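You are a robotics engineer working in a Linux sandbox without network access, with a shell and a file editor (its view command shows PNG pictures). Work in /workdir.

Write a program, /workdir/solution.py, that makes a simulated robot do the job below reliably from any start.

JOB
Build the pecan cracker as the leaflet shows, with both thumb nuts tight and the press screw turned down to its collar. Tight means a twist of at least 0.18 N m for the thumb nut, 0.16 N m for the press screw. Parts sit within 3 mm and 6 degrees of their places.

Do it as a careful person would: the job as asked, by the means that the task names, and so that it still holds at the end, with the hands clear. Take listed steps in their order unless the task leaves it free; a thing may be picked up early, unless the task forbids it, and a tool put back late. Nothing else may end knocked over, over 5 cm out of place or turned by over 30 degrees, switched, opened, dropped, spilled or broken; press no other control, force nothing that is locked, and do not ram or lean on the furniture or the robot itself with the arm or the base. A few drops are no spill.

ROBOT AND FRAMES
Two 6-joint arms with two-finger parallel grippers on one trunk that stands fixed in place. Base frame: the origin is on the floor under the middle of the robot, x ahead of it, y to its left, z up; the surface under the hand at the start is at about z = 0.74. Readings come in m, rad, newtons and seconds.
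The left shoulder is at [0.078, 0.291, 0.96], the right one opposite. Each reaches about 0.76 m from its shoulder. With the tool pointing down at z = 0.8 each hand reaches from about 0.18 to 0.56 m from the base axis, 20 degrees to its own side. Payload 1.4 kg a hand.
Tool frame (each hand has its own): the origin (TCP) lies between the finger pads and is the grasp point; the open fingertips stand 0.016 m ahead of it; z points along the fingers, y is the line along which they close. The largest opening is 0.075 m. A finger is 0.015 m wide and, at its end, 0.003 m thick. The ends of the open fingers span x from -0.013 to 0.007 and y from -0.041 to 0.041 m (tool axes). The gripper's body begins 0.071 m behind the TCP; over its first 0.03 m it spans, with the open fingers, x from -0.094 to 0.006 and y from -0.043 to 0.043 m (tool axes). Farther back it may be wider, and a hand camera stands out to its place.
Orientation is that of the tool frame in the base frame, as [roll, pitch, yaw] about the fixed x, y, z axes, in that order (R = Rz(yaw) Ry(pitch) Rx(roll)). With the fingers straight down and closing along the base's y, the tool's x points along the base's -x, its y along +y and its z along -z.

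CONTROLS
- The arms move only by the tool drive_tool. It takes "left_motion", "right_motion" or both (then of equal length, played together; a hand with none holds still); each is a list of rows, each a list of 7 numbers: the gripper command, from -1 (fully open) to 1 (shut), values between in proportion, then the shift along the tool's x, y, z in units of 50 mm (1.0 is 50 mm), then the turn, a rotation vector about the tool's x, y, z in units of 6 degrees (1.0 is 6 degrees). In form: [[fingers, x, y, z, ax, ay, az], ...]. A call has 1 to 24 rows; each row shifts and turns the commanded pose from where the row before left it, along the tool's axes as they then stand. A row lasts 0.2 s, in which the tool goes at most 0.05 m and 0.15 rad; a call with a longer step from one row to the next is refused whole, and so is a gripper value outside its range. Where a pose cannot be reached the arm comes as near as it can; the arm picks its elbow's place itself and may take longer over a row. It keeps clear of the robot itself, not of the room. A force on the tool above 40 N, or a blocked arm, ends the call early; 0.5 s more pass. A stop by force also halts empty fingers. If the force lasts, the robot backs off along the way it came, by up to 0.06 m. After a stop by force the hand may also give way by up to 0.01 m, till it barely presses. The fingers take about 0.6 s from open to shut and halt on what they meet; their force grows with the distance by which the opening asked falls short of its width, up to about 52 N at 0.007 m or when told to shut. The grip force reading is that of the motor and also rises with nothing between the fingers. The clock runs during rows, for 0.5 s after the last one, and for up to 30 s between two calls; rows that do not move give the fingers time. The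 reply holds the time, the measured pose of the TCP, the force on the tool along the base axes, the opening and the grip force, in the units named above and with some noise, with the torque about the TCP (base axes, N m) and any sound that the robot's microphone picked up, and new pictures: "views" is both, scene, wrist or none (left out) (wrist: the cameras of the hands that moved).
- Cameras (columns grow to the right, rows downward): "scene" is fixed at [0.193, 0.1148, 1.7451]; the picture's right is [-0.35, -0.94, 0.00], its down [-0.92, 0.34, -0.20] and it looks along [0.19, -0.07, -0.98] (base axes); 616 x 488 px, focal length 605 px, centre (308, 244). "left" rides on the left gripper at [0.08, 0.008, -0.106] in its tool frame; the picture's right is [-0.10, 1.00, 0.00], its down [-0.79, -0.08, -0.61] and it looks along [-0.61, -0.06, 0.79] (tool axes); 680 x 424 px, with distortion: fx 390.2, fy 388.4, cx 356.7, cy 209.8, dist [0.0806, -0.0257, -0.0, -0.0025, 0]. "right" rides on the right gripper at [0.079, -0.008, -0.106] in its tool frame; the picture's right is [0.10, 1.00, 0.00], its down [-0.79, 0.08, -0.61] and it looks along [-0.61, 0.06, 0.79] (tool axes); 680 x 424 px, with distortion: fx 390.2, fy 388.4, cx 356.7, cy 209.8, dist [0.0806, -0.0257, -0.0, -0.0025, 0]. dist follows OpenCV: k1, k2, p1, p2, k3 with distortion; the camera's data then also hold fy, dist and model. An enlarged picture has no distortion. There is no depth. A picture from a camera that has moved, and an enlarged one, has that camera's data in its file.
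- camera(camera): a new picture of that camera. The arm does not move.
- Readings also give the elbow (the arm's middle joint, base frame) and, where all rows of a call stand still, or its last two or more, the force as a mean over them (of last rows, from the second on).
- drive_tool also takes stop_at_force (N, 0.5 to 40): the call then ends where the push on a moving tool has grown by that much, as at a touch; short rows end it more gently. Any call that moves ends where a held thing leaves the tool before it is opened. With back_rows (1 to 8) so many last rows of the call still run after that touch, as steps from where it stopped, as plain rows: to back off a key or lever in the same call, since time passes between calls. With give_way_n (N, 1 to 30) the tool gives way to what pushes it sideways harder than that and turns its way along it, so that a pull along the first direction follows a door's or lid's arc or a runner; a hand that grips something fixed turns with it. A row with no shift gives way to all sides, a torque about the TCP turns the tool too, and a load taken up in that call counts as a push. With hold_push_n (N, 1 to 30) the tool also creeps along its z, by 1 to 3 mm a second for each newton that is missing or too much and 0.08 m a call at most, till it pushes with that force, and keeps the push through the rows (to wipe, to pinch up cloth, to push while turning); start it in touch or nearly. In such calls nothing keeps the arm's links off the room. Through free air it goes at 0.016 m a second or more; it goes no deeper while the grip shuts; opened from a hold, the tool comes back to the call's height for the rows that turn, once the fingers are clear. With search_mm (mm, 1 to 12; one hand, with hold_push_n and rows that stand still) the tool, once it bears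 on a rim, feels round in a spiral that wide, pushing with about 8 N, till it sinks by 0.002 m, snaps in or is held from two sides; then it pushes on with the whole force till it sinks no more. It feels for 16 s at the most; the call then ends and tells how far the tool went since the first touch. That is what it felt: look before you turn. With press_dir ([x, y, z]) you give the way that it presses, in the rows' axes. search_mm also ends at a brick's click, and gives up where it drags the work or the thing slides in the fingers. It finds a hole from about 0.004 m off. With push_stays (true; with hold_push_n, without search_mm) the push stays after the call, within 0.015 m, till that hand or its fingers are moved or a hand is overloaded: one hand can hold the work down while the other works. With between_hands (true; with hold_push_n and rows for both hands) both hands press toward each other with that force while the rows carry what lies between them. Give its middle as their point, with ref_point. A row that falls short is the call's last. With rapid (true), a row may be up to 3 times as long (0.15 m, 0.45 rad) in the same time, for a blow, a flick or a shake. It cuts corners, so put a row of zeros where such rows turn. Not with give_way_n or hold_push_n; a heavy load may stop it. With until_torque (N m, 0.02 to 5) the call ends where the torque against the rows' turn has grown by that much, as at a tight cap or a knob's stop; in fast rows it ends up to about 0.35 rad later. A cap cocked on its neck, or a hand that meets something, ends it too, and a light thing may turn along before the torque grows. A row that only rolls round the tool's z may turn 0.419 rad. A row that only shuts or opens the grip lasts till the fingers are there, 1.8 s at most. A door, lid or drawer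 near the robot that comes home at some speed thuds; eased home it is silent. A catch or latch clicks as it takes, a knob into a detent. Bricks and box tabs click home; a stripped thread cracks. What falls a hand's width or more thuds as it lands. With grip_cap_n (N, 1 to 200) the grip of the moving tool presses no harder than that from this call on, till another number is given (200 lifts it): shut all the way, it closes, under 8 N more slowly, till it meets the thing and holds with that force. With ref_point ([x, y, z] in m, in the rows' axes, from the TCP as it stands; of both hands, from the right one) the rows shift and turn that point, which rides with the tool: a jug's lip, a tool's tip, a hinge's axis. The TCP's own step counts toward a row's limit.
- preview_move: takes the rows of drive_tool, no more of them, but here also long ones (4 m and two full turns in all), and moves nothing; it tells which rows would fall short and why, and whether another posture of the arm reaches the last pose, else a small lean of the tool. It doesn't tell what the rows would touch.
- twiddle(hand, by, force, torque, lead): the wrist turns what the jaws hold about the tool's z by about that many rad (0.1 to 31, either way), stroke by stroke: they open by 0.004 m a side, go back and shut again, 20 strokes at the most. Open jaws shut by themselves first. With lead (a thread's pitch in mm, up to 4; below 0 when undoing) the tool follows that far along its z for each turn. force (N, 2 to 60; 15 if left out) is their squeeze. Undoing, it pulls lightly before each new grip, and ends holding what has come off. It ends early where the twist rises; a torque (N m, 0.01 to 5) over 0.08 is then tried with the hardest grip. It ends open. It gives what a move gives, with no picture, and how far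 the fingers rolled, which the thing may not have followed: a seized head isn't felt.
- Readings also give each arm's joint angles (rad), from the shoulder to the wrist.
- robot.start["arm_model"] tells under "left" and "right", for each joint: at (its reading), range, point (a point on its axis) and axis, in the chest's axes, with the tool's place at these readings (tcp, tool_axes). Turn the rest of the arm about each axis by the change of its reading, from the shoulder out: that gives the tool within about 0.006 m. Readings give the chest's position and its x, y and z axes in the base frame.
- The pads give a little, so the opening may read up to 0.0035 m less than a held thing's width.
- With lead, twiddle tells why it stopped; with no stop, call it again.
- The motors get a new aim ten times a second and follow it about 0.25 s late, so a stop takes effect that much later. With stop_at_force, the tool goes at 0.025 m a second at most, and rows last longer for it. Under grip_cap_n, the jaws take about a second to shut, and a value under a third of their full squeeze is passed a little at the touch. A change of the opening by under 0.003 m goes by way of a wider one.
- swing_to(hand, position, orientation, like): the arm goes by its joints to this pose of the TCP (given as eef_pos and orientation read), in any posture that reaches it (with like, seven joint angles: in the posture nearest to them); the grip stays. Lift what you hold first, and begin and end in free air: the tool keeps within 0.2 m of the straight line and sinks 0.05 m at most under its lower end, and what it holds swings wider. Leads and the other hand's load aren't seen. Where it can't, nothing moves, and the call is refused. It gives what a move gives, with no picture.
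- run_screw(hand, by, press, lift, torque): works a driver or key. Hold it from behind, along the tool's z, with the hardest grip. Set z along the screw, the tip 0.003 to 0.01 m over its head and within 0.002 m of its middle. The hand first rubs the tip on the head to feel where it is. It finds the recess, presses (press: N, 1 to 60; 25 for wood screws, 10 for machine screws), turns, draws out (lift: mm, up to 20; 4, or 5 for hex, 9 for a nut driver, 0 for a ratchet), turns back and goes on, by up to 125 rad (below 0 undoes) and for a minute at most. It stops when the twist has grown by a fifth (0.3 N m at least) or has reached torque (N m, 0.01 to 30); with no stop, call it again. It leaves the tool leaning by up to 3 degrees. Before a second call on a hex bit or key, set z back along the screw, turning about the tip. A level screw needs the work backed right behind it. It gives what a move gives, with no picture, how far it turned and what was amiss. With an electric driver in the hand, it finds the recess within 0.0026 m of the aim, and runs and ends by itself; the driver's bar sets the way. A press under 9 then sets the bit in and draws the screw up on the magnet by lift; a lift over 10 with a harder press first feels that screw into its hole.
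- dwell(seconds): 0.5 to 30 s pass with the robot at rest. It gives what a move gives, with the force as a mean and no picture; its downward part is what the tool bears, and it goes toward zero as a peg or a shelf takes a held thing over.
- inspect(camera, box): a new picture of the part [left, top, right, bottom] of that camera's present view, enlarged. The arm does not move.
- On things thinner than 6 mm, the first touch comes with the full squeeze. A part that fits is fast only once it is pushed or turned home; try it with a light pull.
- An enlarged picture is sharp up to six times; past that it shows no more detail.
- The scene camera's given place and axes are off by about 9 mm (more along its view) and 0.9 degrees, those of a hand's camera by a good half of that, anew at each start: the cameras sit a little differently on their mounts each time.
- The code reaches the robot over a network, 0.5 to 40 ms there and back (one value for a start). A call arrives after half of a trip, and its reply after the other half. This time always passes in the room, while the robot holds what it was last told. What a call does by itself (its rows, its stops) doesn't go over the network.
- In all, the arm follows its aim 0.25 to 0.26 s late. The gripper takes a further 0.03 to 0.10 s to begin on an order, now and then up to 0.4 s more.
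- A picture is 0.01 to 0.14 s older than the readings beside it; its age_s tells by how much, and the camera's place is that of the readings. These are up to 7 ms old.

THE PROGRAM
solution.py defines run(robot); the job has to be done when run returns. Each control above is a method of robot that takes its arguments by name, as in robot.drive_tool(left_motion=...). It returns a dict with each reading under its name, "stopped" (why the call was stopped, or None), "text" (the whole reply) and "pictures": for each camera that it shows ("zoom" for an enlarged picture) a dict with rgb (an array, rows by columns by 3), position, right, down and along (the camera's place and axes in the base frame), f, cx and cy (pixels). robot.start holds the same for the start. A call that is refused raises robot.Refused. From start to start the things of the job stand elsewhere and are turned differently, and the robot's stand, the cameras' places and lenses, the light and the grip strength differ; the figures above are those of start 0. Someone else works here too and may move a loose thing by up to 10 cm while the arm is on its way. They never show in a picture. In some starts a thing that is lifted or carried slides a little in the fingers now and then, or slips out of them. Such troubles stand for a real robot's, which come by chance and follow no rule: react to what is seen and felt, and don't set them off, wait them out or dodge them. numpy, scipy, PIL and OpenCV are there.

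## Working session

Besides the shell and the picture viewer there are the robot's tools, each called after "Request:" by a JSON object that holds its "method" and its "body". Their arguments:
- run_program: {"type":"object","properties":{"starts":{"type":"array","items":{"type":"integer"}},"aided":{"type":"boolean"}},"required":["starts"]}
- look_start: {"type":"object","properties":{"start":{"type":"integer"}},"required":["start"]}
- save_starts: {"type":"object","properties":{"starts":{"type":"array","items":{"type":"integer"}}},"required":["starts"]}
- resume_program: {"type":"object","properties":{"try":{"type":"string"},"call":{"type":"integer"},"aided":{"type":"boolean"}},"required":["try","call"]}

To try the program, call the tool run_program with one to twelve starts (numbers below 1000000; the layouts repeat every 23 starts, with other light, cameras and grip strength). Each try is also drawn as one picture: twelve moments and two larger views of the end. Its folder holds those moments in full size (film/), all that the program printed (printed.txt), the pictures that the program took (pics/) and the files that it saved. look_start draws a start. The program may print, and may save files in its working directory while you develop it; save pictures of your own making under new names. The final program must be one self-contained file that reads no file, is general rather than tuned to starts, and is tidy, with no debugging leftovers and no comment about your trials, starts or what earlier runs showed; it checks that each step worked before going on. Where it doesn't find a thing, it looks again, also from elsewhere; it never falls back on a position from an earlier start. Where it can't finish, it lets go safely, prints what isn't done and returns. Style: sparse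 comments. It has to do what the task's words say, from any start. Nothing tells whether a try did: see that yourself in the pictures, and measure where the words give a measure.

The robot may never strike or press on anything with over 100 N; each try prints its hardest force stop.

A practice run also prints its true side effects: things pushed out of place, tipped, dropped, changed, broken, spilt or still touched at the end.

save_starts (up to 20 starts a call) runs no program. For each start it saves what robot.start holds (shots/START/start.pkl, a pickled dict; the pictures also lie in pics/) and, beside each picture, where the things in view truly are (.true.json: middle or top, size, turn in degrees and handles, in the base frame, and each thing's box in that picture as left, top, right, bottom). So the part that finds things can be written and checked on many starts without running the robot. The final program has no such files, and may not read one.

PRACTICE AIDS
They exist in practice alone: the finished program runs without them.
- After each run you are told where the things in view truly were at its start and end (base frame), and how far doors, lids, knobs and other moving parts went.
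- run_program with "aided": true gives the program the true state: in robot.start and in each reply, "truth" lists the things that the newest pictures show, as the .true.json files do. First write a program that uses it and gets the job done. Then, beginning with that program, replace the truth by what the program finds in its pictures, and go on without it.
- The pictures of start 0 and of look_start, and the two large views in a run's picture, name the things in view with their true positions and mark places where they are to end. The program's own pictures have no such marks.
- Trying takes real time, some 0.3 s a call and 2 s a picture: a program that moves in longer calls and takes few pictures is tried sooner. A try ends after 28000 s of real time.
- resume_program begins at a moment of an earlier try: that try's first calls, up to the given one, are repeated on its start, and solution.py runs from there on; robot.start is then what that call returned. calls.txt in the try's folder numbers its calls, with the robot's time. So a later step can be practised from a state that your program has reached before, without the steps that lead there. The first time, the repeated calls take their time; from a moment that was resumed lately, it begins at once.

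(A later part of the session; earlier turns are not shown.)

```bash
cd /workdir/dev; sed -n 1,420p e_job.py
```

```text
# ---------------------------------------------------------------- finding things

class Scout:
    """Moves the hands through free air and keeps the map of the room true."""
    STANDING = [0.01, 0.01, 0.004, 0.006, 0.006, 0.2]
    UPENDED = [0.01, 0.01, 0.004, 0.04, 0.04, 0.2]
    FALLEN = [0.005, 0.005, 0.005, 0.2, 0.2, 0.2]
    HELD = [0.003, 0.003, 0.003, 0.05, 0.05, 0.1]
    FITTED = [0.0015, 0.0015, 0.004, 0.03, 0.03, 0.2]
    GOOD, VAGUE = 0.55, 0.02
    # Survey stations: x, y, z, heading, pitch. The right arm takes their mirror images.
    TOUR = [(0.34, 0.3, 1.02, -0.5, 0.1), (0.22, 0.3, 0.97, 0, -0.2), (0.22, 0.08, 0.97, 0, -0.2),
            (0.34, 0.2, 1.02, 0.5, 0.1), (0.42, 0.2, 1.02, -1, 0.2), (0.46, 0.1, 1.02, 0, 0.3),
            (0.46, 0.34, 1.02, 0, 0.3), (0.34, 0.3, 1.02, 1, 0.1)]
    # Calibration views of the base: turn, pitch, side lean.
    DANCE = [(0, 0.15, 0), (-0.6, 0.1, 0.15), (-1.2, 0, -0.2), (-0.4, -0.1, -0.2),
             (0.5, 0.25, 0.2), (1.2, 0, 0.15), (0.6, -0.1, -0.1), (0.1, 0.3, 0)]

    def __init__(self, robot):
        self.rig = Rig(robot)
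        self.belief, self.arms = self.rig.belief, list(self.rig.arms.values())
        self.room, self.calibrated = Room(self.belief), []

    def ceiling(self, arm):
        return self.room.top() + Fingers.END + 0.03 + (arm.holds.HOLD if arm.holds else 0)

    def rise(self, arm):
        if arm.pose()[2, 3] < self.ceiling(arm) - 0.008:
            arm.glide(raised(arm, arm.pose(), self.ceiling(arm)), 0.012)

    def skim(self, arm, way, last):
        """Follows a way as far below it as things allow, so that a part that slips does not fall far.
        It ends at most `last` below."""
        held = apply(arm.hold, corners(arm.holds))
        balls = np.vstack([hand_balls(arm.width), np.pad(held, ((0, 0), (0, 1)))]) + [0, 0, 0, 0.025]
        poses = [arm.expected(q) for q in way]
        drops = np.array([max(itertools.takewhile(lambda d: self.room.lets_pass(arm, shift(z=-d) @ T, balls),
                                                  np.arange(0, 0.2, 0.01)), default=0) for T in poses])
        drops[-1] = np.clip(last, 0, drops[-1])
        along = np.cumsum([0] + [norm(gap(B, A) * np.repeat([1, 0.08], 3)) for A, B in zip(poses, poses[1:])])
        drops = np.min(drops + 1.5 * (np.abs(along - along[:, None]) - 0.02).clip(0), 1)
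        poses = [shift(z=-d) @ T for d, T in zip(drops, poses)]
        arm.glide(poses[0], 0.012)
        arm.trace(poses[1:])

    def fly(self, arm, goal):
        """Goes over everything to a pose, keeping away from the far side of the table."""
        z = self.ceiling(arm)
        low = arm.holds and arm.pose()[2, 3] < z - 0.04
        if not low:
            self.rise(arm)
        here = arm.pose()
        stations = [raised(arm, T, z, 0.44) for T in (here, goal) if norm(T[:2, 3] - arm.shoulder) > 0.46
                    and abs(bearing(arm, goal[:3, 3]) - bearing(arm, here[:3, 3])) > 0.2]
        stations = [arm.solve(T) for T in (*stations, raised(arm, goal, z))]
        if low:
            self.skim(arm, arm.route(arm.solve(raised(arm, here, z)), *stations), z - goal[2, 3])
        else:
            arm.swing(*stations)
        arm.anchor()
        if goal[2, 3] < z and norm(gap(goal, arm.pose())[:2]) < 0.02:
            arm.glide(goal, 0.012)
        if norm(gap(goal, arm.pose())[:3]) > 0.025:
            raise Trouble(f'the {arm.side} arm did not get there')

    def park(self, arm):
        if not arm.parked:
            side = np.sign(arm.shoulder[1])
            self.fly(arm, rigid(hand_axes(0.8 * side), (0.22, 0.47 * side, 0.96)))
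            arm.parked = True

    def make_way(self, arm):
        for other in self.arms:
            if other is not arm:
                self.park(other)

    def travel(self, arm, goal):
        self.make_way(arm)
        self.fly(arm, goal)

    def vantage(self, arm, point, heading, without=None):
        """A pose from which the hand's camera has a free view of a point, or None."""
        for turn, pitch in itertools.product((heading, bearing(arm, point), 0), rad([0, 10, -10, 20, -20, 30, 40])):
            R = hand_axes(turn, pitch)
            T = looking(arm, point, R, self.ceiling(arm) + (R @ arm.mount[:3, 3])[2] - point[2])
            if arm.solve(T) is not None and not self.room.hides(arm, T, point, without):
                return T
        return None

    def overlook(self, arm, point, heading, without=None):
        T = self.vantage(arm, point, heading, without)
        if T is None:
            raise Trouble(f'the {arm.side} hand finds no place to look from')
        self.travel(arm, T)

    def examine(self, eye, view, guesses, spans, spread=None):
        """Which of the guessed shapes is about at its guessed pose, and where exactly; None if none is."""
        camera, kinds = eye.camera(), {}
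        for (shape, guess), span in itertools.product(guesses, spans):
            up = guess[2, 2]
            free = spread or (self.STANDING if up > 0.995 else self.UPENDED if up < -0.995 else self.FALLEN)
            fit = match(view, shape, inv(camera) @ guess, free, (8, 6, 4, 3, 2), span, None, shape.TURNS[0])
            kinds.setdefault((shape, round(up, 1)), []).append(fit)
        rough = [(shape, fit) for (shape, _), fits in kinds.items()
                 for fit in sorted(fits, key=Fit.evidence, reverse=True)[:1 + len(fits) // 8]]
        shape, best = max(rough, key=lambda r: r[1].merit())
        if best.merit() > (0.45 if len(guesses) > 9 else 0.2):
            rough = [r for r in rough if r[1].merit() > 0.6 * best.merit()]
            shape, best = refine(eye.zoom(view, shape, best.M), rough)
            if best.merit() > self.GOOD:
                return Thing(shape, camera @ best.M, eye, len(guesses) < 10 or best.score > 0.75 and best.seen > 70)
        return None

    def identify(self, eye, view, shapes, guess, span, strays=()):
        """Finds a loose thing near a guess; for strays the guess only tells where to look."""
        sighting = eye.camera()[:3, 3], waist(shapes[0], guess), yaw_of(guess)
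        guesses = [g for shape in shapes
                   for g in (self.room.guesses(shape, *sighting) if shape in strays else [(shape, guess)])]
        thing = self.examine(eye, view, guesses, [span] + [span + 0.015] * (shapes == [Bridge] and Bridge in strays))
        if thing and thing.stands:
            thing.pose = shift(*thing.middle) @ rigid(rz(yaw_of(thing.pose)), -thing.shape.WAIST * UP)
        return thing

    def survey(self, eye, view=None):
        """Notes all that a camera sees. Without the base to go by, a hand's camera looks only for that."""
        room, view = self.room, view or eye.view()
        adrift = eye in self.arms and not room.has_base
        view.blockers = eye.blockers([(Bush if shape is Bridge else shape, pose) for shape, pose in room.parts()])
        colours = Colours(view, eye.camera(), self.belief.table)
        view.blockers = eye.blockers(room.cracker())
        if not adrift:
            room.note_ground(colours)
        for shapes, guess in colours.suspects(room.strays):
            shapes = [shape for shape in shapes if room.missing(shape) and (shape is Base or not adrift)]
            if not shapes or room.explains(shapes, guess, eye):
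                continue
            if Base in shapes:
                self.belief.place_base(guess)
                room.has_base = bool(self.sight(eye))
            elif Block in shapes:
                room.enter(Thing(Block, guess, eye))
            elif thing := self.identify(eye, view, shapes, guess, 0.012, room.strays):
                room.enter(thing)

    def stations(self, arms):
        """Poses to search from: round the cracker if a part may have fallen there, then all over the table."""
        point = apply(self.belief.base(), 0.06 * UP)
        for arm, turn in itertools.product(arms, (0, -1.3, 1.3) if self.room.has_base and self.room.strays else ()):
            yield arm, self.vantage(arm, point, bearing(arm, point) + turn)
        for arm, (x, y, z, heading, pitch) in itertools.product(arms, self.TOUR):
            side = np.sign(arm.shoulder[1])
            yield arm, rigid(hand_axes(side * heading, pitch), (x, side * y, z))

    def seek(self, found):
        """Looks from one place after another until `found` holds."""
        if not found():
            for arm in self.arms:
                self.park(arm)
            self.survey(self.rig.scene)
        for arm, T in self.stations([arm for arm in self.arms if arm.holds] or self.arms):
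            if found():
                break
            if T is not None:
                self.travel(arm, T)
                self.survey(arm)
        return found()

    def fit_base(self, view, camera, doubt):
        """The best fit of the base; the more its pose or the camera's is in doubt, the wider the search."""
        base = self.belief.base()
        fits = [match(view, Base, inv(camera) @ base, 4 * doubt, (4, 3, 2, 2))] if doubt[:3].max() < 0.002 else []
        tilts, turns = ((0, -0.07, 0.07) if d > self.VAGUE else (0,) for d in (doubt[3:5].max(), doubt[5]))
        for a, b, c in sorted(itertools.product(tilts, tilts, turns), key=norm):
            if all(fit.score < (0.7 if len(turns) == 1 else 0.8) for fit in fits):
                start = inv(rigid(rot([a, b, 0]) @ camera[:3, :3], camera[:3, 3])) @ base @ rigid(rz(c))
                fits.append(match(view, Base, start, [0.01] * 3 + [0.05] * 3, (14, 10, 6, 4, 3, 2, 2), 3 * doubt[:2].max()))
        return max(fits, key=Fit.evidence)

    def sight(self, eye, view=None):
        """Learns from a picture of the base. Tells whether it was where it should be; None if that is unclear."""
        belief, view = self.belief, view or eye.view(self.room.parts())

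        def miss(M):
            return lambda x: untwist(inv(M) @ inv(eye.camera(x)) @ belief.base(x))

        doubt = np.sqrt(np.diag(belief.spread(miss(inv(eye.camera()) @ belief.base()))))
        fit = self.fit_base(view, eye.camera(), doubt)
        if fit.seen < (60 if doubt[5] > self.VAGUE else 15 if fit.score > self.GOOD else 40) or 0.4 < fit.score <= self.GOOD:
            return None
        noise = np.linalg.inv(fit.info + 100 * np.eye(6)) + np.diag([1e-4] * 3 + [5e-4] * 3) ** 2
        if doubt[3:5].max() > self.VAGUE and fit.score < 0.78:
            noise += np.diag(doubt / 2) ** 2
        return bool(fit.score > self.GOOD and belief.learn(miss(fit.M), noise, 60))

    def watch_base(self, arm):
        """Takes a good look at the base, which may have been moved. Returns the picture, or None if it is unclear."""
        view = arm.view(self.room.parts())
        there = self.sight(arm, view)
        if there is False:
            self.belief.place_base(self.belief.base())
            if not self.sight(arm, view):
                self.lose_base(arm)
        return None if there is None else view

    def lose_base(self, arm):
        self.room.has_base = False
        if arm not in self.calibrated:
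            self.belief.forget(arm.side)
        raise Trouble('the base is not where it was')

    def calibrate(self, arm):
        """Looks at the base from several sides, to learn the errors of the joints and the camera."""
        views = []
        for turn, pitch, side in self.DANCE:
            point = apply(self.belief.base(), 0.04 * UP)
            for more in np.arange(0, 0.6, 0.1):
                R = rz(bearing(arm, point)) @ rot([0, -more, 0]) @ hand_axes(turn, pitch, side)
                T = looking(arm, point, R, max(0.25, self.ceiling(arm) + (R @ arm.mount[:3, 3])[2] - point[2]))
                if arm.solve(T) is not None:
                    self.travel(arm, T)
                    if view := self.watch_base(arm):
                        views.append(view)
                        if len(views) > 3:
                            self.survey(arm, view)
                    break
        if len(views) < 2:
            self.lose_base(arm)
        arm.learn_fingers(views)
        self.calibrated.append(arm)

    def get_ready(self):
        if not self.seek(lambda: self.room.has_base):
            raise Lost('the base was not found')
        for arm in sorted(self.arms, key=lambda a: norm(a.shoulder - self.belief.base()[:2, 3])):
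            if arm not in self.calibrated:
                self.calibrate(arm)


# ---------------------------------------------------------------- taking and putting down

class Porter(Scout):
    """Finds the loose parts, takes them and puts them down."""

    def __init__(self, robot):
        super().__init__(robot)
        self.planner, self.grip = Planner(self), None

    def confirm(self, arm, thing, heading):
        """Looks at a loose thing and its surroundings from above; it may have been moved, or have toppled."""
        room = self.room
        self.overlook(arm, thing.middle, heading, thing)
        room.loose.remove(thing)
        view = arm.view(room.cracker())
        shapes = [Cup, Nut] if thing.shape in (Cup, Nut) and room.missing(Cup) else [thing.shape]
        seen = self.identify(arm, view, shapes, thing.pose, 0.01 + thing.error, room.strays)
        if seen:
            room.enter(seen)
        elif thing.shape is Screw:
            room.upset.add(Screw)
        self.survey(arm, view)
        return seen if seen in room.all(thing.shape) else None

    def fetch(self, shape, goal):
        """Takes a part in a grip that can bring it to `goal`, if need be after moving and righting it.
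        Returns the grip, or None if the part is there already."""
        self.grip, moves = None, 0
        for _ in range(8):
            for arm in self.arms:
                if arm.holds:
                    self.set_aside(arm)
            if not self.seek(lambda: self.room.known(shape)) and not self.room.all(shape):
                raise Lost(f'the {shape.name} was not found')
            thing = min(self.room.all(shape), key=lambda t: (not t.sure, norm(t.pose[:2, 3] - goal[:2, 3])))
            grips = self.planner.grips(thing, goal, shape.LEAD) if thing.stands else self.planner.rightings(thing)
            grip = min(grips, key=lambda g: g.cost, default=None)
            arm = grip.arm if grip else min(self.arms, key=lambda a: norm(a.shoulder - thing.pose[:2, 3]))
            thing = self.confirm(arm, thing, grip.take if grip else bearing(arm, thing.pose[:3, 3]))
            if thing and thing.stands and norm(gap(thing.pose, goal)[:3] * [1, 1, 0.5]) < 0.003 and (
                    shape is not Bridge or abs(wrap(yaw_of(inv(goal) @ thing.pose), np.pi)) < 0.04):
                return self.room.loose.remove(thing)
            grip = thing and thing.stands and self.planner.carrying(thing, goal, shape.LEAD)
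            if grip and (grip.pitch < Planner.STEEP or not shape.LEAD or shape in self.room.upset):
                self.pick(thing, grip)
                self.grip = grip
                return grip
            moves += bool(thing and thing.stands)
            if moves > 1:
                break
            if thing:
                self.pick(thing, self.planner.righting(thing))
        raise Lost(f'no grip on the {shape.name} leads to its place')

    def pick(self, thing, grip):
        arm, shape = grip.arm, thing.shape

        def tool(up):
            flats = wrap(grip.take - yaw_of(thing.pose), shape.period) if shape is Screw and thing.stands else 0
            return shift(z=up) @ grip_pose(shape, thing.pose, grip.take - flats, grip.pitch)

        def hidden(T):
            return self.room.hides(arm, T, thing.middle, thing)

        def look(span):
            seen = self.identify(arm, arm.view(self.room.around(arm, thing)), [shape], thing.pose, span)
            if seen:
                thing.pose = seen.pose
            elif span:
                self.room.loose.remove(thing)
                raise Trouble(f'the {shape.name} is not where it was')

        top = highest(shape, thing.pose) if tilt_of(thing.pose) < 3 else thing.middle[2] + 0.013
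        clear = top - tool(0)[2, 3] + Fingers.END + 0.013
        self.planner.tried.append(grip)
        arm.fingers(shape.OPEN)
        if thing.eye is not arm or hidden(tool(clear)):
            self.overlook(arm, thing.middle, grip.take, thing)
            look(0.02)
        self.travel(arm, tool(clear))
        if not hidden(tool(clear)):
            look(0.012)
        arm.settle(tool(clear), slack=(0.002, 0.004, 0.03, 0.08), tries=3)
        arm.glide(tool(0.003), 0.006)
        if not hidden(tool(0)):
            look(0)
        for up in (0, 0.005):
            if arm.settle(tool(up), slack=(0.0008, 0.0008, 0.01, 0.03), tries=5) > 7:
                raise Trouble(f'the fingers do not get round the {shape.name}')
            arm.fingers(0)
            if arm.width < shape.WIDTH + 0.006:
                break
            arm.fingers(shape.OPEN)
        self.room.loose.remove(thing)
        arm.holds, arm.hold = shape, inv(arm.pose()) @ thing.pose
        self.check_width(arm, shape)
        self.planner.tried.clear()
        taken = arm.pose()
        arm.glide(shift(z=0.03) @ taken, 0.006)
        if arm.pose()[2, 3] < taken[2, 3] + 0.014:
            arm.glide(taken, 0.004)
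            self.let_go(arm)
            raise Trouble(f'the {shape.name} does not come away')

    def check_width(self, arm, shape):
        if not 0.68 * arm.due_width(shape) < arm.width < shape.WIDTH + 0.006:
            arm.holds = None
            raise Trouble(f'the {shape.name} is not between the fingers')

    def check_hold(self, arm):
        """Measures how the part sits in the fingers. Tells whether it was seen there."""
        self.check_width(arm, arm.holds)
        view, tool = arm.view(self.room.standing()), arm.pose()
        view.blockers.pop()
        slid = [(arm.holds, tool @ rigid(rot(turn)) @ arm.hold)
                for turn in 0.15 * np.array([(0, 0, 0), (0, 1, 0), (0, -1, 0), (0, 0, 1), (0, 0, -1)])]
        seen = self.examine(arm, view, slid[:1], [0], self.HELD) or self.examine(arm, view, slid, [0.008], self.HELD)
        if seen:
            arm.hold = inv(tool) @ seen.pose
        return bool(seen)

    def carrying(self, arm, place, heading):
        """The tool's pose that has the held part at a place, turned as far as may be to suit a heading."""
        turn = wrap(heading - heading_of(place @ inv(arm.hold)))
        return place @ rigid(rz(round(turn / np.pi) * np.pi if arm.holds is Bridge else turn)) @ inv(arm.hold)

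    def let_go(self, arm, way=UP):
        arm.anchor()
        arm.holds = None
        arm.fingers(arm.width + 0.014)
        arm.glide(shift(*0.03 * way) @ arm.pose(), 0.006)

    def set_aside(self, arm):
        """Puts the held part down on a free spot, as near upright as may be."""
        self.check_hold(arm)
        shape, place = arm.holds, self.planner.place_aside(arm)
        self.travel(arm, shift(z=0.02) @ place @ inv(arm.hold))
        self.check_hold(arm)
        goal = place @ inv(arm.hold)
        arm.glide(arm.hover(goal, 0.008), 0.005)
        arm.settle(arm.hover(goal, 0.005), arm.hold[:3, 3], (0.003, 0.0015, 0.01, 0.05))
        arm.sink(0.008)
        self.room.enter(Thing(shape, arm.pose() @ arm.hold, arm))
        self.room.upset.add(shape)
        self.let_go(arm, -arm.pose()[:3, 2])


# ---------------------------------------------------------------- the job

class Job(Porter):
    STEPS = [('the anvil cup in its ring', Cup, 0), ('the bridge on the posts', Bridge, 0),
             ('the first thumb nut tight', Nut, -Base.POST), ('the second thumb nut tight', Nut, Base.POST),
             ('the press screw down to its collar', Screw, 0)]
    CLUTCH = {Nut: 30, Screw: 16}
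    IDLE, TIGHT = 0.1, 0.3
    FAR, PATIENCE = 0.55, 12

    def __init__(self, robot):
        super().__init__(robot)
        self.todo, self.hauls = self.STEPS, 0

    def seat(self, x, z):
        return self.belief.base() @ shift(x, 0, z)

    def height(self, arm):
        return (arm.pose() @ arm.hold)[2, 3] - self.belief.table

    def approach(self, arm, x, heading):
        self.belief.jostle()
        for turn in (0, -0.6, 0.6):
            self.overlook(arm, self.seat(x / 2, 0.06)[:3, 3], heading + turn)
            if self.watch_base(arm):
                return
        self.lose_base(arm)

    def too_far(self):
        far = self.planner.stretch(self.belief.base()) > self.FAR + 0.025 * bool(self.hauls)
        return far and self.hauls < 3 and not self.room.seated(Bridge, 0) and not any(arm.holds for arm in self.arms)

    def draw_near(self):
```

```bash
cd /workdir/dev; sed -n 420,661p e_job.py
```

```text
    def draw_near(self):
        """Slides a base that stands at the end of the arms' reach toward the robot, pulling as lightly as will do."""
        middle = self.seat(0, 0)[:3, 3]
        arm = min(self.arms, key=lambda a: norm(a.shoulder - middle[:2]))
        self.overlook(arm, middle - [0.12, 0, 0], 0)
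        self.survey(arm)
        if not (plan := self.planner.hauling()):
            return
        grip, x, way = plan
        arm, along, pull = grip.arm, way / norm(way), 4.0
        arm.fingers(Post.OPEN)
        self.approach(arm, x, grip.take)
        tool = grip_pose(Post, self.seat(x, 0), grip.take, grip.pitch)
        self.travel(arm, shift(z=0.03) @ tool)
        arm.glide(tool, 0.006)
        arm.settle(tool, slack=(0.0015, 0.003, 0.02, 0.06), tries=3)
        arm.fingers(0)
        self.check_width(arm, Post)
        start, gone, self.room.has_base = arm.pose(), 0.0, False
        while gone < norm(way) - 0.01 and pull < 25:
            arm.glide(shift(*(gone + 0.015) * along) @ start, 0.003, shift(*gone * along) @ start, pull * along)
            before, gone = gone, gap(arm.pose(), start)[:3] @ along
            pull += 2 * (gone < before + 0.009)
        self.let_go(arm)
        self.overlook(arm, middle + gone * along, grip.take)
        self.survey(arm)

    def insert(self, grip, x):
        """Slides the held part onto the cracker; a threaded one is also started on its thread."""
        arm, shape = grip.arm, grip.arm.holds

        def tool(z):
            return self.carrying(arm, self.seat(x, z), grip.put)

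        self.approach(arm, x, grip.put)
        if not self.check_hold(arm):
            raise Trouble(f'the {shape.name} sits badly in the hand')
        self.travel(arm, tool(shape.TOUCH + 0.02))
        if self.sight(arm) is False:
            raise Trouble('the base is not where it was')
        arm.glide(tool(shape.TOUCH + 0.007), 0.004)
        self.check_hold(arm)
        for _ in range(3):
            self.sight(arm)
            before = arm.q
            miss = arm.settle(arm.hover(tool(shape.TOUCH), 0.004), arm.hold[:3, 3],
                              (0.0005, 0.0012, 0.01, 0.006 if shape is Bridge else 0.05), 5)
            if arm.q is before:
                break
        if miss > 4:
            raise Trouble(f'the {shape.name} does not line up')
        arm.sink(0.008)
        if self.height(arm) < shape.TOUCH - 0.0015:
            level = Base.STEP - 0.01 if shape is Bridge else shape.REST - 0.0015
            arm.glide(tool(level), 0.002, tool(shape.TOUCH - 0.004), -2 * UP)
            if shape is Bridge and (self.height(arm) < Base.STEP - 0.004 or self.rock(arm, tool(Base.STEP - 0.005))):
                arm.glide(tool(shape.REST - 0.0015), 0.002, tool(self.height(arm)), -2 * UP)
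        if self.height(arm) > shape.REST + 0.002:
            arm.feel_way_in()
        self.check_width(arm, shape)
        if self.height(arm) > shape.REST + 0.002:
            raise Trouble(f'the {shape.name} does not slide home')
        seated, arm.holds = tool(shape.REST), None
        self.room.fitted.append(Thing(shape, shift(x, 0, shape.REST)))
        if shape.LEAD and not self.start_thread(arm, seated, self.seat(x, 0)[:3, 3], grip.sweep):
            arm.holds = self.room.fitted.pop().shape
            raise Trouble(f'the thread of the {shape.name} has not taken')
        self.let_go(arm)

    def rock(self, arm, tool):
        """Works a bridge that has caught on the posts' steps to and fro. Tells whether it got over them."""
        for k in range(8):
            turned = spun(tool, self.seat(0, 0)[:3, 3], 0.02 * (k % 3 - 1))
            arm.trace([turned] * 2, 3 * rz(2.4 * k)[:, 0] - 2 * UP)
            if self.height(arm) < Base.STEP - 0.004:
                return True
        return False

    def start_thread(self, arm, tool, pivot, sweep):
        """Turns the gripped part with a light press; a light pull then tells whether the thread has taken."""
        turns = [spun(tool, pivot, -a) for a in np.linspace(0, sweep, math.ceil(sweep / 0.143) + 1)[1:]]
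        turns = list(itertools.takewhile(lambda T: arm.solve(T, 0.03) is not None, turns)) or [tool]
        arm.trace(turns, -4 * UP)
        before = self.height(arm)
        arm.glide(shift(z=0.007) @ turns[-1], 0.002, turns[-1])
        if self.height(arm) > before + 0.004:
            return False
        arm.glide(turns[-1], 0.002)
        return True

    def inspect(self, arm, part):
        """Where a fitted part is seen, in the base's frame; None if it does not show."""
        self.belief.jostle()
        view = arm.view(self.room.parts())
        self.sight(arm, view)
        view.blockers = arm.blockers(self.room.cracker(part))
        seen = self.examine(arm, view, [(part.shape, self.belief.base() @ part.pose)], [0, 0.006], self.FITTED)
        return inv(self.belief.base()) @ seen.pose if seen else None

    def check_seat(self, arm, part):
        """A part that is not seen on its seat counts as loose again."""
        point = (self.belief.base() @ part.pose)[:3, 3]
        for turn in (0, -0.7, 0.7):
            self.overlook(arm, point, self.grip.put + turn, part)
            pose = self.inspect(arm, part)
            if (pose is not None and norm(pose[:2, 3]) < 0.003 and pose[2, 3] < part.pose[2, 3] + 0.004
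                    and tilt_of(pose) < rad(5)):
                return
        self.room.fitted.remove(part)
        self.room.enter(Thing(part.shape, self.belief.base() @ part.pose, arm))
        raise Trouble(f'the {part.shape.name} is not on its seat')

    def tighten(self, part, x):
        """Runs a threaded part down stroke by stroke, in a grip that slips before harm is done."""
        shape = part.shape
        grip = self.planner.turning(part, self.belief.base() @ part.pose)
        if not grip:
            raise Trouble(f'no hand can turn the {shape.name}')
        arm, last, near = grip.arm, grip.put - grip.sweep, False

        def tool(heading):
            return grip_pose(shape, self.belief.base() @ part.pose, heading, grip.pitch)

        def first():
            flats = yaw_of(self.belief.base() @ part.pose)
            return grip.put + 0.1 - ((grip.put + 0.1 - flats) % shape.period if shape is Screw else 0.1)

        def now():
            return last + grip.sweep / 2 + wrap(heading_of(arm.pose()) - last - grip.sweep / 2)

        def arc_to(heading):
            return [tool(h) for h in np.linspace(now(), heading, math.ceil(abs(heading - now()) / 0.143) + 1)[1:]]

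        def look():
            pose = self.inspect(arm, part)
            if pose is not None and norm(pose[:2, 3] - [x, 0]) < 0.003:
                part.pose = upright(pose)

        arm.fingers(shape.OPEN - 0.006)
        self.approach(arm, x, grip.put)
        self.travel(arm, shift(z=0.025) @ tool(first()))
        look()
        arm.glide(tool(first()), 0.005)
        for count in range(round(30 * np.pi / grip.sweep)):
            if near or count % 4 == 1:
                look()
            if count:
                arm.trace(arc_to(first()))
            arm.settle(tool(first()), slack=(0.0012, 0.0012, 0.025, 0.06), tries=3)
            arm.fingers(0, 200 if near else self.CLUTCH[shape])
            self.check_width(arm, shape)
            start = now()
            if near and self.pull_tight(arm, tool, start):
                self.let_go(arm)
                return look()
            if near:
                near = False
            else:
                z = part.pose[2, 3]
                free = arm.trace(arc_to(last), -3 * UP * (z > shape.REST - 0.0005),
                                 until_torque=0.35 if z > shape.HOME + 0.003 else 0.25)
                near = not free or arm.read('torque')[2] > self.IDLE + 0.13 or z < shape.HOME
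            turned = start - now()
            part.pose = part.pose @ rigid(rz(-turned), -shape.LEAD * turned / (2 * np.pi) * UP)
            arm.anchor()
            arm.fingers(shape.OPEN - 0.006)
        raise Trouble(f'the {shape.name} does not come tight')

    def pull_tight(self, arm, tool, start):
        """Turns on in small steps until the twist is well over what is asked."""
        most = 0.0
        for step in range(1, 16):
            arm.trace([tool(start - rad(1.2) * step)])
            most = max(most, arm.read('torque')[2] - self.IDLE)
            if most > self.TIGHT or step > 4 and most < 0.08:
                break
        return most > 0.8 * self.TIGHT

    def mount(self, shape, x):
        self.get_ready()
        if not shape.LEAD and self.too_far():
            self.hauls += 1
            self.draw_near()
            self.get_ready()
        if not self.room.seated(shape, x):
            if self.grip and self.grip.arm.holds or self.fetch(shape, self.seat(x, shape.REST)):
                self.insert(self.grip, x)
                if not shape.LEAD:
                    self.check_seat(self.grip.arm, self.room.seated(shape, x))
            else:
                self.room.fitted.append(Thing(shape, shift(x, 0, shape.REST)))
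        if shape.LEAD:
            part = self.room.seated(shape, x)
            self.tighten(part, x)
            if part.pose[2, 3] > shape.HOME + 0.003:
                raise Trouble(f'the {shape.name} binds before it is down')

    def recover(self, arm, keep):
        """Gets a hand back into free air; unless told to keep it, it puts down what it holds."""
        if not arm.parked:
            arm.anchor()
            if arm.holds and arm.width < 0.6 * arm.due_width(arm.holds):
                arm.holds = None
            if not arm.holds:
                arm.fingers(min(max(arm.width + 0.014, 0.04), Arm.OPENING))
            self.rise(arm)
        if arm.holds and not keep:
            self.set_aside(arm)

    def attempt(self, step, *arguments):
        """Runs a step and returns how much went wrong: 0 if nothing did."""
        try:
            step(*arguments)
        except (Trouble, self.rig.robot.Refused, ValueError, IndexError, cv2.error) as trouble:
            print(f'Setback: {trouble}')
            return getattr(trouble, 'WEIGHT', 1)
        return 0

    def build(self):
        setbacks = 0
        for arm in self.arms:
            self.attempt(arm.anchor)
        while self.todo and setbacks < self.PATIENCE:
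            _, shape, x = self.todo[0]
            setback = self.attempt(self.mount, shape, x)
            if not setback:
                self.todo, setbacks = self.todo[1:], 0
            else:
                setbacks += setback
                self.room.upset.add(shape)
                for arm in self.arms:
                    self.attempt(self.recover, arm, setbacks % 3 > 0)
        for arm in self.arms:
            if arm.holds:
                self.attempt(self.recover, arm, False)
            self.attempt(self.park, arm)
        if self.todo:
            print('Not done: ' + ', '.join(step[0] for step in self.todo))


def run(robot):
    Job(robot).build()
```

```bash
cd /workdir/dev; cat d_plan.py
```

```text
# ---------------------------------------------------------------- the room and the choice of grips

@dataclass(eq=False)
class Thing:
    shape: type
    pose: np.ndarray
    eye: Eye = None
    sure: bool = True

    @property
    def error(self):
        return self.eye.ERROR

    @property
    def middle(self):
        return waist(self.shape, self.pose)

    @property
    def stands(self):
        return tilt_of(self.pose) < 0.1


class Trunk:
    """The robot's own deck and shoulder, about the point under a shoulder."""
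    solids = [box(0.25, 0.8, 0.7, 0.858, -0.145), can(0.06, 0.86, 1.0)]


def hand_balls(width):
    """Balls (x, y, z, radius) that cover the hand and its camera, in the tool's frame."""
    balls = [(0.087, 0, -0.114, 0.017)] + [(-0.044, 0, z, 0.034) for z in (-0.12, -0.16, -0.2)]
    for z, front in ((0.016, -0.007), (0.005, -0.018), (-0.01, -0.035), (-0.025, -0.06), (-0.04, -0.085),
                     (-0.057, -0.094), (-0.09, -0.094)):
        outer = width / 2 + min(0.009 - 0.316 * z, 0.028)
        across = np.linspace(0, outer, 5) if z == -0.057 else (width / 2, outer)
        along = np.linspace(front, 0.0065, 2 + int(-front / 0.012))
        balls += [(x, s * y, z, 0) for x in along for y in across for s in (-1, 1)]
    return np.array(balls)


class Room:
    """What stands where. Fitted parts are kept in the base's frame, loose things in the room's."""
    XS, YS = np.arange(0.46, 0.8, 0.01), np.arange(-0.5, 0.6, 0.01)

    def __init__(self, belief):
        self.belief, self.loose, self.fitted, self.has_base = belief, [], [], False
        self.upset, self.footing = set(), []
        self.bare = self.pale = np.zeros((len(self.YS), len(self.XS)), bool)
        self.wall = np.full(len(self.YS), 2.0)

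    @property
    def strays(self):
        """The shapes that may have fallen, and so may lie anywhere and anyhow."""
        return {shape for shape in self.upset if self.missing(shape)}

    def parts(self, without=None):
        return [(t.shape, self.belief.base() @ t.pose) for t in self.fitted if t is not without]

    def cracker(self, without=None):
        return [] if without is Base else [(Base, self.belief.base())] * self.has_base + self.parts(without)

    def standing(self, without=None):
        return self.cracker(without) + [(t.shape, t.pose) for t in self.loose if t is not without]

    def around(self, arm, without=None):
        return self.standing(without) + [(Trunk, shift(*arm.shoulder))]

    def hides(self, arm, T, point, without=None):
        """Whether something stands between a point and the camera of a hand at T."""
        lens = apply(T, arm.mount[:3, 3])
        return any(crosses(apply(inv(pose), [point + 0.25 * (lens - point)]), apply(inv(pose), lens), solid, 0.01)[0]
                   for shape, pose in self.around(arm, without) for solid in shape.solids)

    def top(self):
        return max([self.belief.table + Base.height] + [highest(*thing) for thing in self.standing()])

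    def all(self, shape):
        return [t for t in self.loose if t.shape is shape]

    def seated(self, shape, x):
        return next((t for t in self.fitted if t.shape is shape and abs(t.pose[0, 3] - x) < 0.01), None)

    def missing(self, shape):
        return (2 if shape is Nut else 1) - sum(t.shape is shape for t in self.fitted) - (shape is Base and self.has_base)

    def known(self, shape):
        return sum(t.sure for t in self.all(shape))

    def mimics(self, thing, point):
        """Whether a sighting is just that of a fitted part at a point, taken for something else."""
        return (norm(in_line(thing.eye.camera()[:3, 3], thing.middle, point[2]) - point) < 0.014
                and not (thing.sure and thing.middle[2] > point[2] + 0.008))

    def enter(self, thing):
        """Notes a thing, in place of what was thought to be there and of its own older sightings."""
        def apart(other):
            return norm(other.middle[:2] - thing.middle[:2])
        if any(self.mimics(thing, apply(pose, (shape.height - 0.005) * UP)) for shape, pose in self.parts()):
            return
        if thing.sure or self.known(thing.shape) < self.missing(thing.shape):
            self.loose = [t for t in self.loose if apart(t) > 0.015 + t.error or t.sure > thing.sure]
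            same = self.all(thing.shape)
            if same and len(same) >= self.missing(thing.shape):
                self.loose.remove(min(same, key=lambda t: (t.sure, apart(t))))
            self.loose.append(thing)
        if thing.sure and thing.shape not in (Block, *self.upset):
            self.footing.append(thing.pose[:3, 3])

    def explains(self, shapes, guess, eye):
        """Whether a suspect is just a thing that is known as well or better, a piece of one, or print on the leaflet."""
        lens, point = eye.camera()[:3, 3], waist(shapes[0], guess)
        for t in self.loose:
            apart = norm(in_line(lens, point, t.middle[2]) - t.middle)
            if t.sure and t.shape in shapes and t.error <= eye.ERROR and apart < 0.6 * t.shape.radius + eye.ERROR / 2:
                return True
            if t.sure and t.shape is Bridge and Nut in shapes and apart < 0.02:
                return True
        if self.strays & set(shapes) and point[0] > np.interp(point[1], self.YS, self.wall) + 0.02:
            return True
        return self.has_base and self.off_base(point) < 0 and (shapes == [Bridge] or not self.strays & set(shapes))

    def off_base(self, points, base=None):
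        """How far some points keep from the base's plate, seen from above."""
        points = apply(inv(self.belief.base() if base is None else base), np.atleast_2d(points))
        return distance(points * [1, 1, 0] + 0.008 * UP, Base.solids[0]).min()

    def margins(self, base):
        return np.array([self.off_base(apply(t.pose, corners(t.shape)), base) for t in self.loose])

    def guesses(self, shape, lens, point, yaw):
        """The poses that a stray may have if it is seen in line with a point."""
        table = self.belief.table
        near = [z for z in {Base.PLATE, shape.REST} if self.off_base(in_line(lens, point, table + z + shape.WAIST)) < 0.03]
        return [(shape, pose) for z in (0, *near)
                for pose in lies(shape, shape.LIES + LEANS * (z > 0), lens, point, yaw, table + z)]

    def note_ground(self, colours):
        """Far table that shows paper and never wood lies behind the foot of the leaflet."""
        cells = np.stack(np.broadcast_arrays(self.XS, self.YS[:, None], colours.table), -1)
        self.bare, self.pale = self.bare | colours.at(colours.wood, cells), self.pale | colours.at(colours.pale, cells)
        covered = grow(opened(self.pale & ~self.bare, 3), 3)
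        self.wall = np.where(covered.any(1), self.XS[covered.argmax(1)], 2.0)

    def nearness(self, arm, X, radii=0, without=None):
        """A cost for how near some balls come to anything; infinite where they would touch."""
        cost = 0.0
        for shape, pose in self.around(arm, without):
            if shape is Trunk or norm(pose[:2, 3] - X[:, :2].mean(0)) < 0.2 + shape.radius:
                P = apply(inv(pose), X)
                for solid in shape.solids:
                    free = np.min(distance(P, solid) - radii)
                    if free < (-Block.CORNERS if shape is Block else 0.001):
                        return np.inf
                    cost += (0.018 / (max(free, 0) + 0.005)) ** 2 - 3000 * min(free, 0)
        over = self.overreach(X, radii)
        return cost + np.clip((over + 0.02) / 0.012, 0, 3) ** 2 + 1500 * np.clip(over - 0.008, 0, 0.02)

    def overreach(self, X, radii):
        """How far some balls reach past the leaflet's face."""
        return np.max(X[:, 0] + radii - np.interp(X[:, 1], self.YS, self.wall) - 0.36 * (X[:, 2] - self.belief.table))

    def crowding(self, arm, q, T, balls, without=None):
        """A cost for a pose of the hand and of the wrist's motor. The table is no higher than the thing to be taken."""
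        tool, axes, points = arm.chain.frames(q)
        motor = apply(inv(tool), points[4] + np.outer([0, 0.045], axes[4]))
        balls = np.vstack([balls, np.c_[motor, [0.037] * 2]])
        X = apply(T, balls[:, :3])
        level = min(self.belief.table, lowest(without.shape, without.pose) if without in self.loose else np.inf)
        if np.min(X[:, 2] - balls[:, 3] + 0.05 * balls[:, 2]) < level + 0.002:
            return np.inf
        return self.nearness(arm, X, balls[:, 3], without) + 2.0 * self.hides(arm, T, T[:3, 3], without)

    def lets_pass(self, arm, T, balls):
        """Whether a hand at T is clear of all that is known, and above what may have been overlooked."""
        q, X = arm.solve(T), apply(T, balls[:, :3])
        unseen = Block.height if self.known(Screw) or arm.holds is Screw else Screw.height
        return (q is not None and np.min(X[:, 2] - balls[:, 3]) > self.belief.table + unseen - 0.005
                and self.overreach(X, balls[:, 3]) < 0 and self.crowding(arm, q, T, balls) < np.inf)

    def free_spots(self):
        """Places where a part can be put down; first those that are roomy and between the arms.
        The table is only known to reach as far out as things have stood on it."""
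        known = np.array([*self.footing, *apply(self.belief.base(), corners(Base))])

        def merit(spot):
            gaps = [norm(spot[:2] - pose[:2, 3]) - shape.radius for shape, pose in self.standing()]
            inset = min(*(spot - known.min(0))[:2], known[:, 1].max() - spot[1])
            return inset > 0.02, min([0.11, *gaps]) - 0.2 * abs(spot[1]) - max(spot[0] - 0.42, 0) + min(inset, 0.06) / 2
        spots = itertools.product(np.arange(0.3, 0.52, 0.03), np.arange(-0.18, 0.4, 0.04), [self.belief.table])
        return sorted(map(np.array, spots), key=merit, reverse=True)


def bearing(arm, point):
    return math.atan2(point[1] - arm.shoulder[1], point[0] - arm.shoulder[0])


def rolls(shape, pose):
    """Whether a part can only be righted by rolling it over, in a shallow grip."""
    return shape is Bridge and tilt_of(pose) > 0.6


def grip_pose(shape, pose, heading, pitch):
    """The tool's pose when it holds a part."""
    R, point = hand_axes(heading, pitch), waist(shape, pose)
    low = max(-(R @ [x, 0, 0.007])[2] for x in (-0.007, 0.0065))
    point[2] = max(point[2], low + (pose[2, 3] + shape.HOLD if tilt_of(pose) < 0.3 else lowest(shape, pose) + 0.004))
    if rolls(shape, pose):
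        point[2] = low + highest(shape, pose) - 0.007
    if shape is Screw and abs(R[:, 1] @ pose[:3, 2]) > 0.7:
        point[2] += low + 0.0115
    return rigid(R, point - R @ [0, 0, 0.009])


def raised(arm, T, z, reach=np.inf):
    """T lifted to a height and drawn in to a reach, leaning as little as need be."""
    way, out = bearing(arm, T[:3, 3]), min(norm(T[:2, 3] - arm.shoulder), reach)
    place = np.r_[arm.shoulder + out * rz(way)[:2, 0], max(z, T[2, 3])]
    for lean in sorted(np.arange(-0.6, 0.9, 0.05), key=abs):
        U = rigid(rot(-lean * rz(way)[:, 1]) @ T[:3, :3], place)
        if arm.solve(U) is not None:
            return U
    raise Trouble(f'the {arm.side} arm cannot rise there')


def looking(arm, point, R, height):
    """A pose with the given axes whose camera, `height` over a point, sees it below the fingertips."""
    ray = R @ arm.lens()[:3, :3] @ [0, -0.26, 1]
    return rigid(R, point + ray * height / min(ray[2], -0.35) - R @ arm.lens()[:3, 3])


@dataclass(eq=False)
class Grip:
    cost: float
    arm: Arm
    pitch: float
    take: float
    put: float
    sweep: float = 0.0


class Planner:
    """Chooses the arm and the hand's pitch and headings, for carrying a part and for turning it."""
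    STEP, STEEP = rad([10, 30])
    EASY = 0.5
    PITCHES = rad([14, 7, 0, -8, 21, 28, 35, 41])

    def __init__(self, scout):
        self.scout, self.arms, self.room, self.tried = scout, scout.arms, scout.room, []

    def cost(self, arm, thing, pose, heading, pitch, balls, slide=0.0):
        return self.unease(arm, grip_pose(thing.shape, pose, heading, pitch), balls, thing, slide)

    def unease(self, arm, T, balls, thing=None, slide=0.0):
        """A cost for a pose of the hand, which also needs reach to spare above it."""
        q, above = arm.solve(T, 0.1), arm.solve(shift(z=0.035 + slide) @ T, 0.06)
        if q is None or above is None:
            return np.inf
        spare = np.r_[q - arm.chain.limits[:, 0], arm.chain.limits[:, 1] - q].min()
        return (self.room.crowding(arm, q, T, balls, thing) + (0.12 / spare) ** 2 + (0.35 / (above[2] - Arm.STRAIGHT)) ** 2
                + 0.15 * wrap(heading_of(T) - bearing(arm, T[:3, 3])) ** 2)

    def lean(self, pitch):
        off = pitch - self.PITCHES[0]
        return 4 * off ** 2 + 60 * max(off, 0) ** 4

    def round(self, arm, pose):
        return bearing(arm, pose[:3, 3]) + self.STEP * np.arange(-11, 12)

    def sweeps(self, arm, thing, pose, pitch, slide=0.0):
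        """The arcs over which the hand can turn a threaded part: cost, first heading and angle.
        A steep hand strays from a long arc."""
        balls, headings = hand_balls(thing.shape.OPEN - 0.006), self.round(arm, pose)
        costs = np.array([self.cost(arm, thing, pose, h, pitch, balls, slide) for h in headings])
        return [(costs[i - n:i + 1].max() + 3 * (18 / n - 1), headings[i], n * self.STEP)
                for n in (6, 9, 12, 15, 18)[:2 if pitch > self.STEEP else 5] for i in range(n, len(headings))]

    def reachable(self, arm, shape, pose, pitch, *headings):
        self.scout.make_way(arm)
        poses = [grip_pose(shape, pose, h, pitch) for h in headings]
        return arm.passes([arm.solve(T) for T in (raised(arm, poses[0], self.room.top() + 0.05), *poses)])

    def best(self, grips, tests):
        """The cheapest grip that the robot's own check lets pass; one that has failed more than once costs more."""
        def cost(grip):
            alike = sum(g.arm is grip.arm and g.pitch == grip.pitch and abs(wrap(g.take - grip.take)) < 0.5
                        for g in self.tried)
            return grip.cost + 8 * max(alike - 1, 0)

        verdicts = {}
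        for grip in sorted((g for g in grips if g.cost < np.inf), key=cost):
            for k, (shape, pose, headings) in enumerate(tests(grip)):
                key = k, grip.arm.side, grip.pitch, headings
                if key not in verdicts:
                    verdicts[key] = self.reachable(grip.arm, shape, pose, grip.pitch, *headings)
                if not verdicts[key]:
                    break
            else:
                return grip
            if len(verdicts) > 40:
                break
        return None

    def grips(self, thing, goal, threads):
        shape, grips, slide = thing.shape, [], thing.shape.TOUCH - thing.shape.REST - 0.005
        wide, narrow = hand_balls(shape.OPEN), hand_balls(shape.WIDTH + 0.01)
        for arm, pitch in itertools.product(self.arms, self.PITCHES):
            headings = self.round(arm, thing.pose)
            if shape is Screw:
                headings = yaw_of(thing.pose) + shape.period * np.arange(6)
            takes = [(self.cost(arm, thing, thing.pose, h, pitch, wide) + self.lean(pitch), h) for h in headings]
            takes = [take for take in takes if take[0] < np.inf]
            if shape is Bridge:
                for (cost, h), flip in itertools.product(takes, (0, np.pi)):
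                    put = h - yaw_of(thing.pose) + yaw_of(goal) + flip
                    cost += self.cost(arm, thing, goal, put, pitch, narrow, slide) + 1.5 * math.cos(put - yaw_of(goal)) ** 2
                    grips.append(Grip(cost, arm, pitch, h, put))
            elif takes:
                puts = self.sweeps(arm, thing, goal, pitch, slide) if threads else [
                    (self.cost(arm, thing, goal, h, pitch, narrow, slide), h, 0) for h in self.round(arm, goal)]
                grips += [Grip(a + b, arm, pitch, take, put, sweep)
                          for a, take in sorted(takes)[:6] for b, put, sweep in sorted(puts)[:8]]
        return [grip for grip in grips if grip.cost < np.inf]

    def carrying(self, thing, goal, threads):
        return self.best(self.grips(thing, goal, threads),
                         lambda g: [(thing.shape, thing.pose, (g.take,)), (thing.shape, goal, (g.put, g.put - g.sweep))])

    def rightings(self, thing):
        """Grips on a fallen part; good ones let the hand swing it far toward upright.
        One that has rolled against something can still be taken by its ends and laid elsewhere."""
        shape, pose, tilt, grips = thing.shape, thing.pose, tilt_of(thing.pose), []
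        rolled, balls = rolls(shape, pose), hand_balls(shape.OPEN)
        least, most = rad([-48, 62] if shape is Screw and tilt < 2 else [-32, 48])
        for arm, pitch in itertools.product(self.arms, rad(np.arange(-32, 49, 8))):
            for heading in self.round(arm, pose):
                ahead, across = rz(heading)[:, :2].T
                skew, along = abs(across @ pose[:3, 0 if rolled else 2]), ahead @ pose[:3, 2]
                swing = pitch - least if along < 0 else most - pitch
                if skew < 0.35:
                    cost = (skew / 0.1) ** 2 + (4 * pitch ** 2 if rolled else 15 * max(tilt - swing, 0))
                elif skew > 0.9 and shape is not Bridge:
                    cost = (along / 0.1) ** 2 + 22
                else:
                    continue
                cost += self.cost(arm, thing, pose, heading, pitch, balls) + pitch ** 2
                grips.append(Grip(cost, arm, pitch, heading, heading))
        return [grip for grip in grips if grip.cost < np.inf]

    def righting(self, thing):
        grip = self.best(self.rightings(thing), lambda g: [(thing.shape, thing.pose, (g.take,))])
        if not grip:
            raise Trouble(f'the {thing.shape.name} is out of reach')
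        return grip

    def place_aside(self, arm):
        """A pose on a free spot for the held part, as near upright as the hand can bring it."""
        shape, tool, balls = arm.holds, arm.pose(), hand_balls(arm.width + 0.008)
        held, spots = tool @ arm.hold, self.room.free_spots()[:7]
        axis = held[:3, 0] if rolls(shape, held) else tool[:3, 1]
        turns = sorted((rot(a * axis) @ held[:3, :3] for a in rad(np.arange(-100, 101, 5))),
                       key=lambda R: tilt_of(R) - 0.2 * tilt_of(R @ arm.hold[:3, :3].T))
        turns[0] = rot(np.cross(turns[0][:, 2], UP)) @ turns[0] if tilt_of(turns[0]) < 0.35 else turns[0]
        for R in turns:
            if shape is Screw and 0.02 < tilt_of(R) < 1.2:
                continue
            places = [resting(shape, rz(a) @ R, spot) for spot in spots for a in rad(np.arange(0, 360, 20))]
            costs = [self.unease(arm, place @ inv(arm.hold), balls) for place in places]
            costs = [cost + 3 * self.room.nearness(arm, apply(place, corners(shape))) if cost < np.inf else cost
                     for cost, place in zip(costs, places)]
            if min(costs) < np.inf:
                return places[np.argmin(costs)]
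        raise Trouble(f'there is no room to put the {shape.name} down')

    def turning(self, thing, pose):
        grips = [Grip(cost + self.lean(pitch) + 0.5 * arm.parked, arm, pitch, first, first, sweep)
                 for arm, pitch in itertools.product(self.arms, self.PITCHES)
                 for cost, first, sweep in self.sweeps(arm, thing, pose, pitch)
                 if thing.shape is not Screw or abs(wrap(sweep, Screw.period)) < 0.01]
        return self.best(grips, lambda g: [(thing.shape, pose, (g.put, g.put - g.sweep))])

    def stretch(self, base):
        """How far the nearer arm has to reach for the farthest seat."""
        return max(min(norm(apply(base, [x, 0, 0])[:2] - arm.shoulder) for arm in self.arms)
                   for x in (-Base.POST, 0, Base.POST))

    def hauls(self, base, x):
        """The free ways along which a post can draw the base, which sways and swings round behind it; with costs."""
        least, axis = np.minimum(self.room.margins(base) - 0.006, 0.02), base[:3, 0] * np.sign(x)
        for skew in rad(np.arange(-90, 91, 10)):
            for length in np.arange(1, 17) / 100:
                way, sway = length * rz(skew) @ axis, math.copysign(min(1.5 * length, 0.12), skew)
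                swing = skew - 2 * math.atan(math.tan(skew / 2) * math.exp(-length / (2 * Base.POST)))
                ends = [shift(*way) @ spun(base, apply(base, [x, 0, 0]), a) for a in (-sway, swing + sway)]
                if any(np.any(self.room.margins(end) < least) for end in ends):
                    break
                stretch = np.mean([self.stretch(end) for end in ends])
                if stretch < self.stretch(base) - 0.02:
                    yield 100 * max(stretch - self.EASY, 0) + 15 * length + 3 * (length > 0.055) + 2 * skew ** 2, way

    def hauling(self):
        """A grip on a post, that post's place on the base and the way to draw it; None if there is none."""
        base, balls, plans = self.room.belief.base(), hand_balls(Post.OPEN), {}
        for arm in self.arms:
            x = min(-Base.POST, Base.POST, key=lambda x: norm(apply(base, [x, 0, 0])[:2] - arm.shoulder))
            post = base @ shift(x)
            for cost, way in sorted(self.hauls(base, x), key=lambda haul: haul[0])[:12]:
                for pitch, turn in itertools.product(self.PITCHES, (0, -0.5, 0.5)):
                    heading = math.atan2(-way[1], -way[0]) + turn
                    T = grip_pose(Post, post, heading, pitch)
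                    more = self.unease(arm, T, balls) + self.lean(pitch) + 8 * turn ** 2
                    more += sum(self.unease(arm, shift(*s * way) @ T, balls, Base) for s in (0.5, 1))
                    plans[Grip(cost + more / 3, arm, pitch, heading, heading)] = x, way
        grip = self.best(plans, lambda g: [(Post, base @ shift(plans[g][0]), (g.take,))])
        return grip and (grip, *plans[grip])
```

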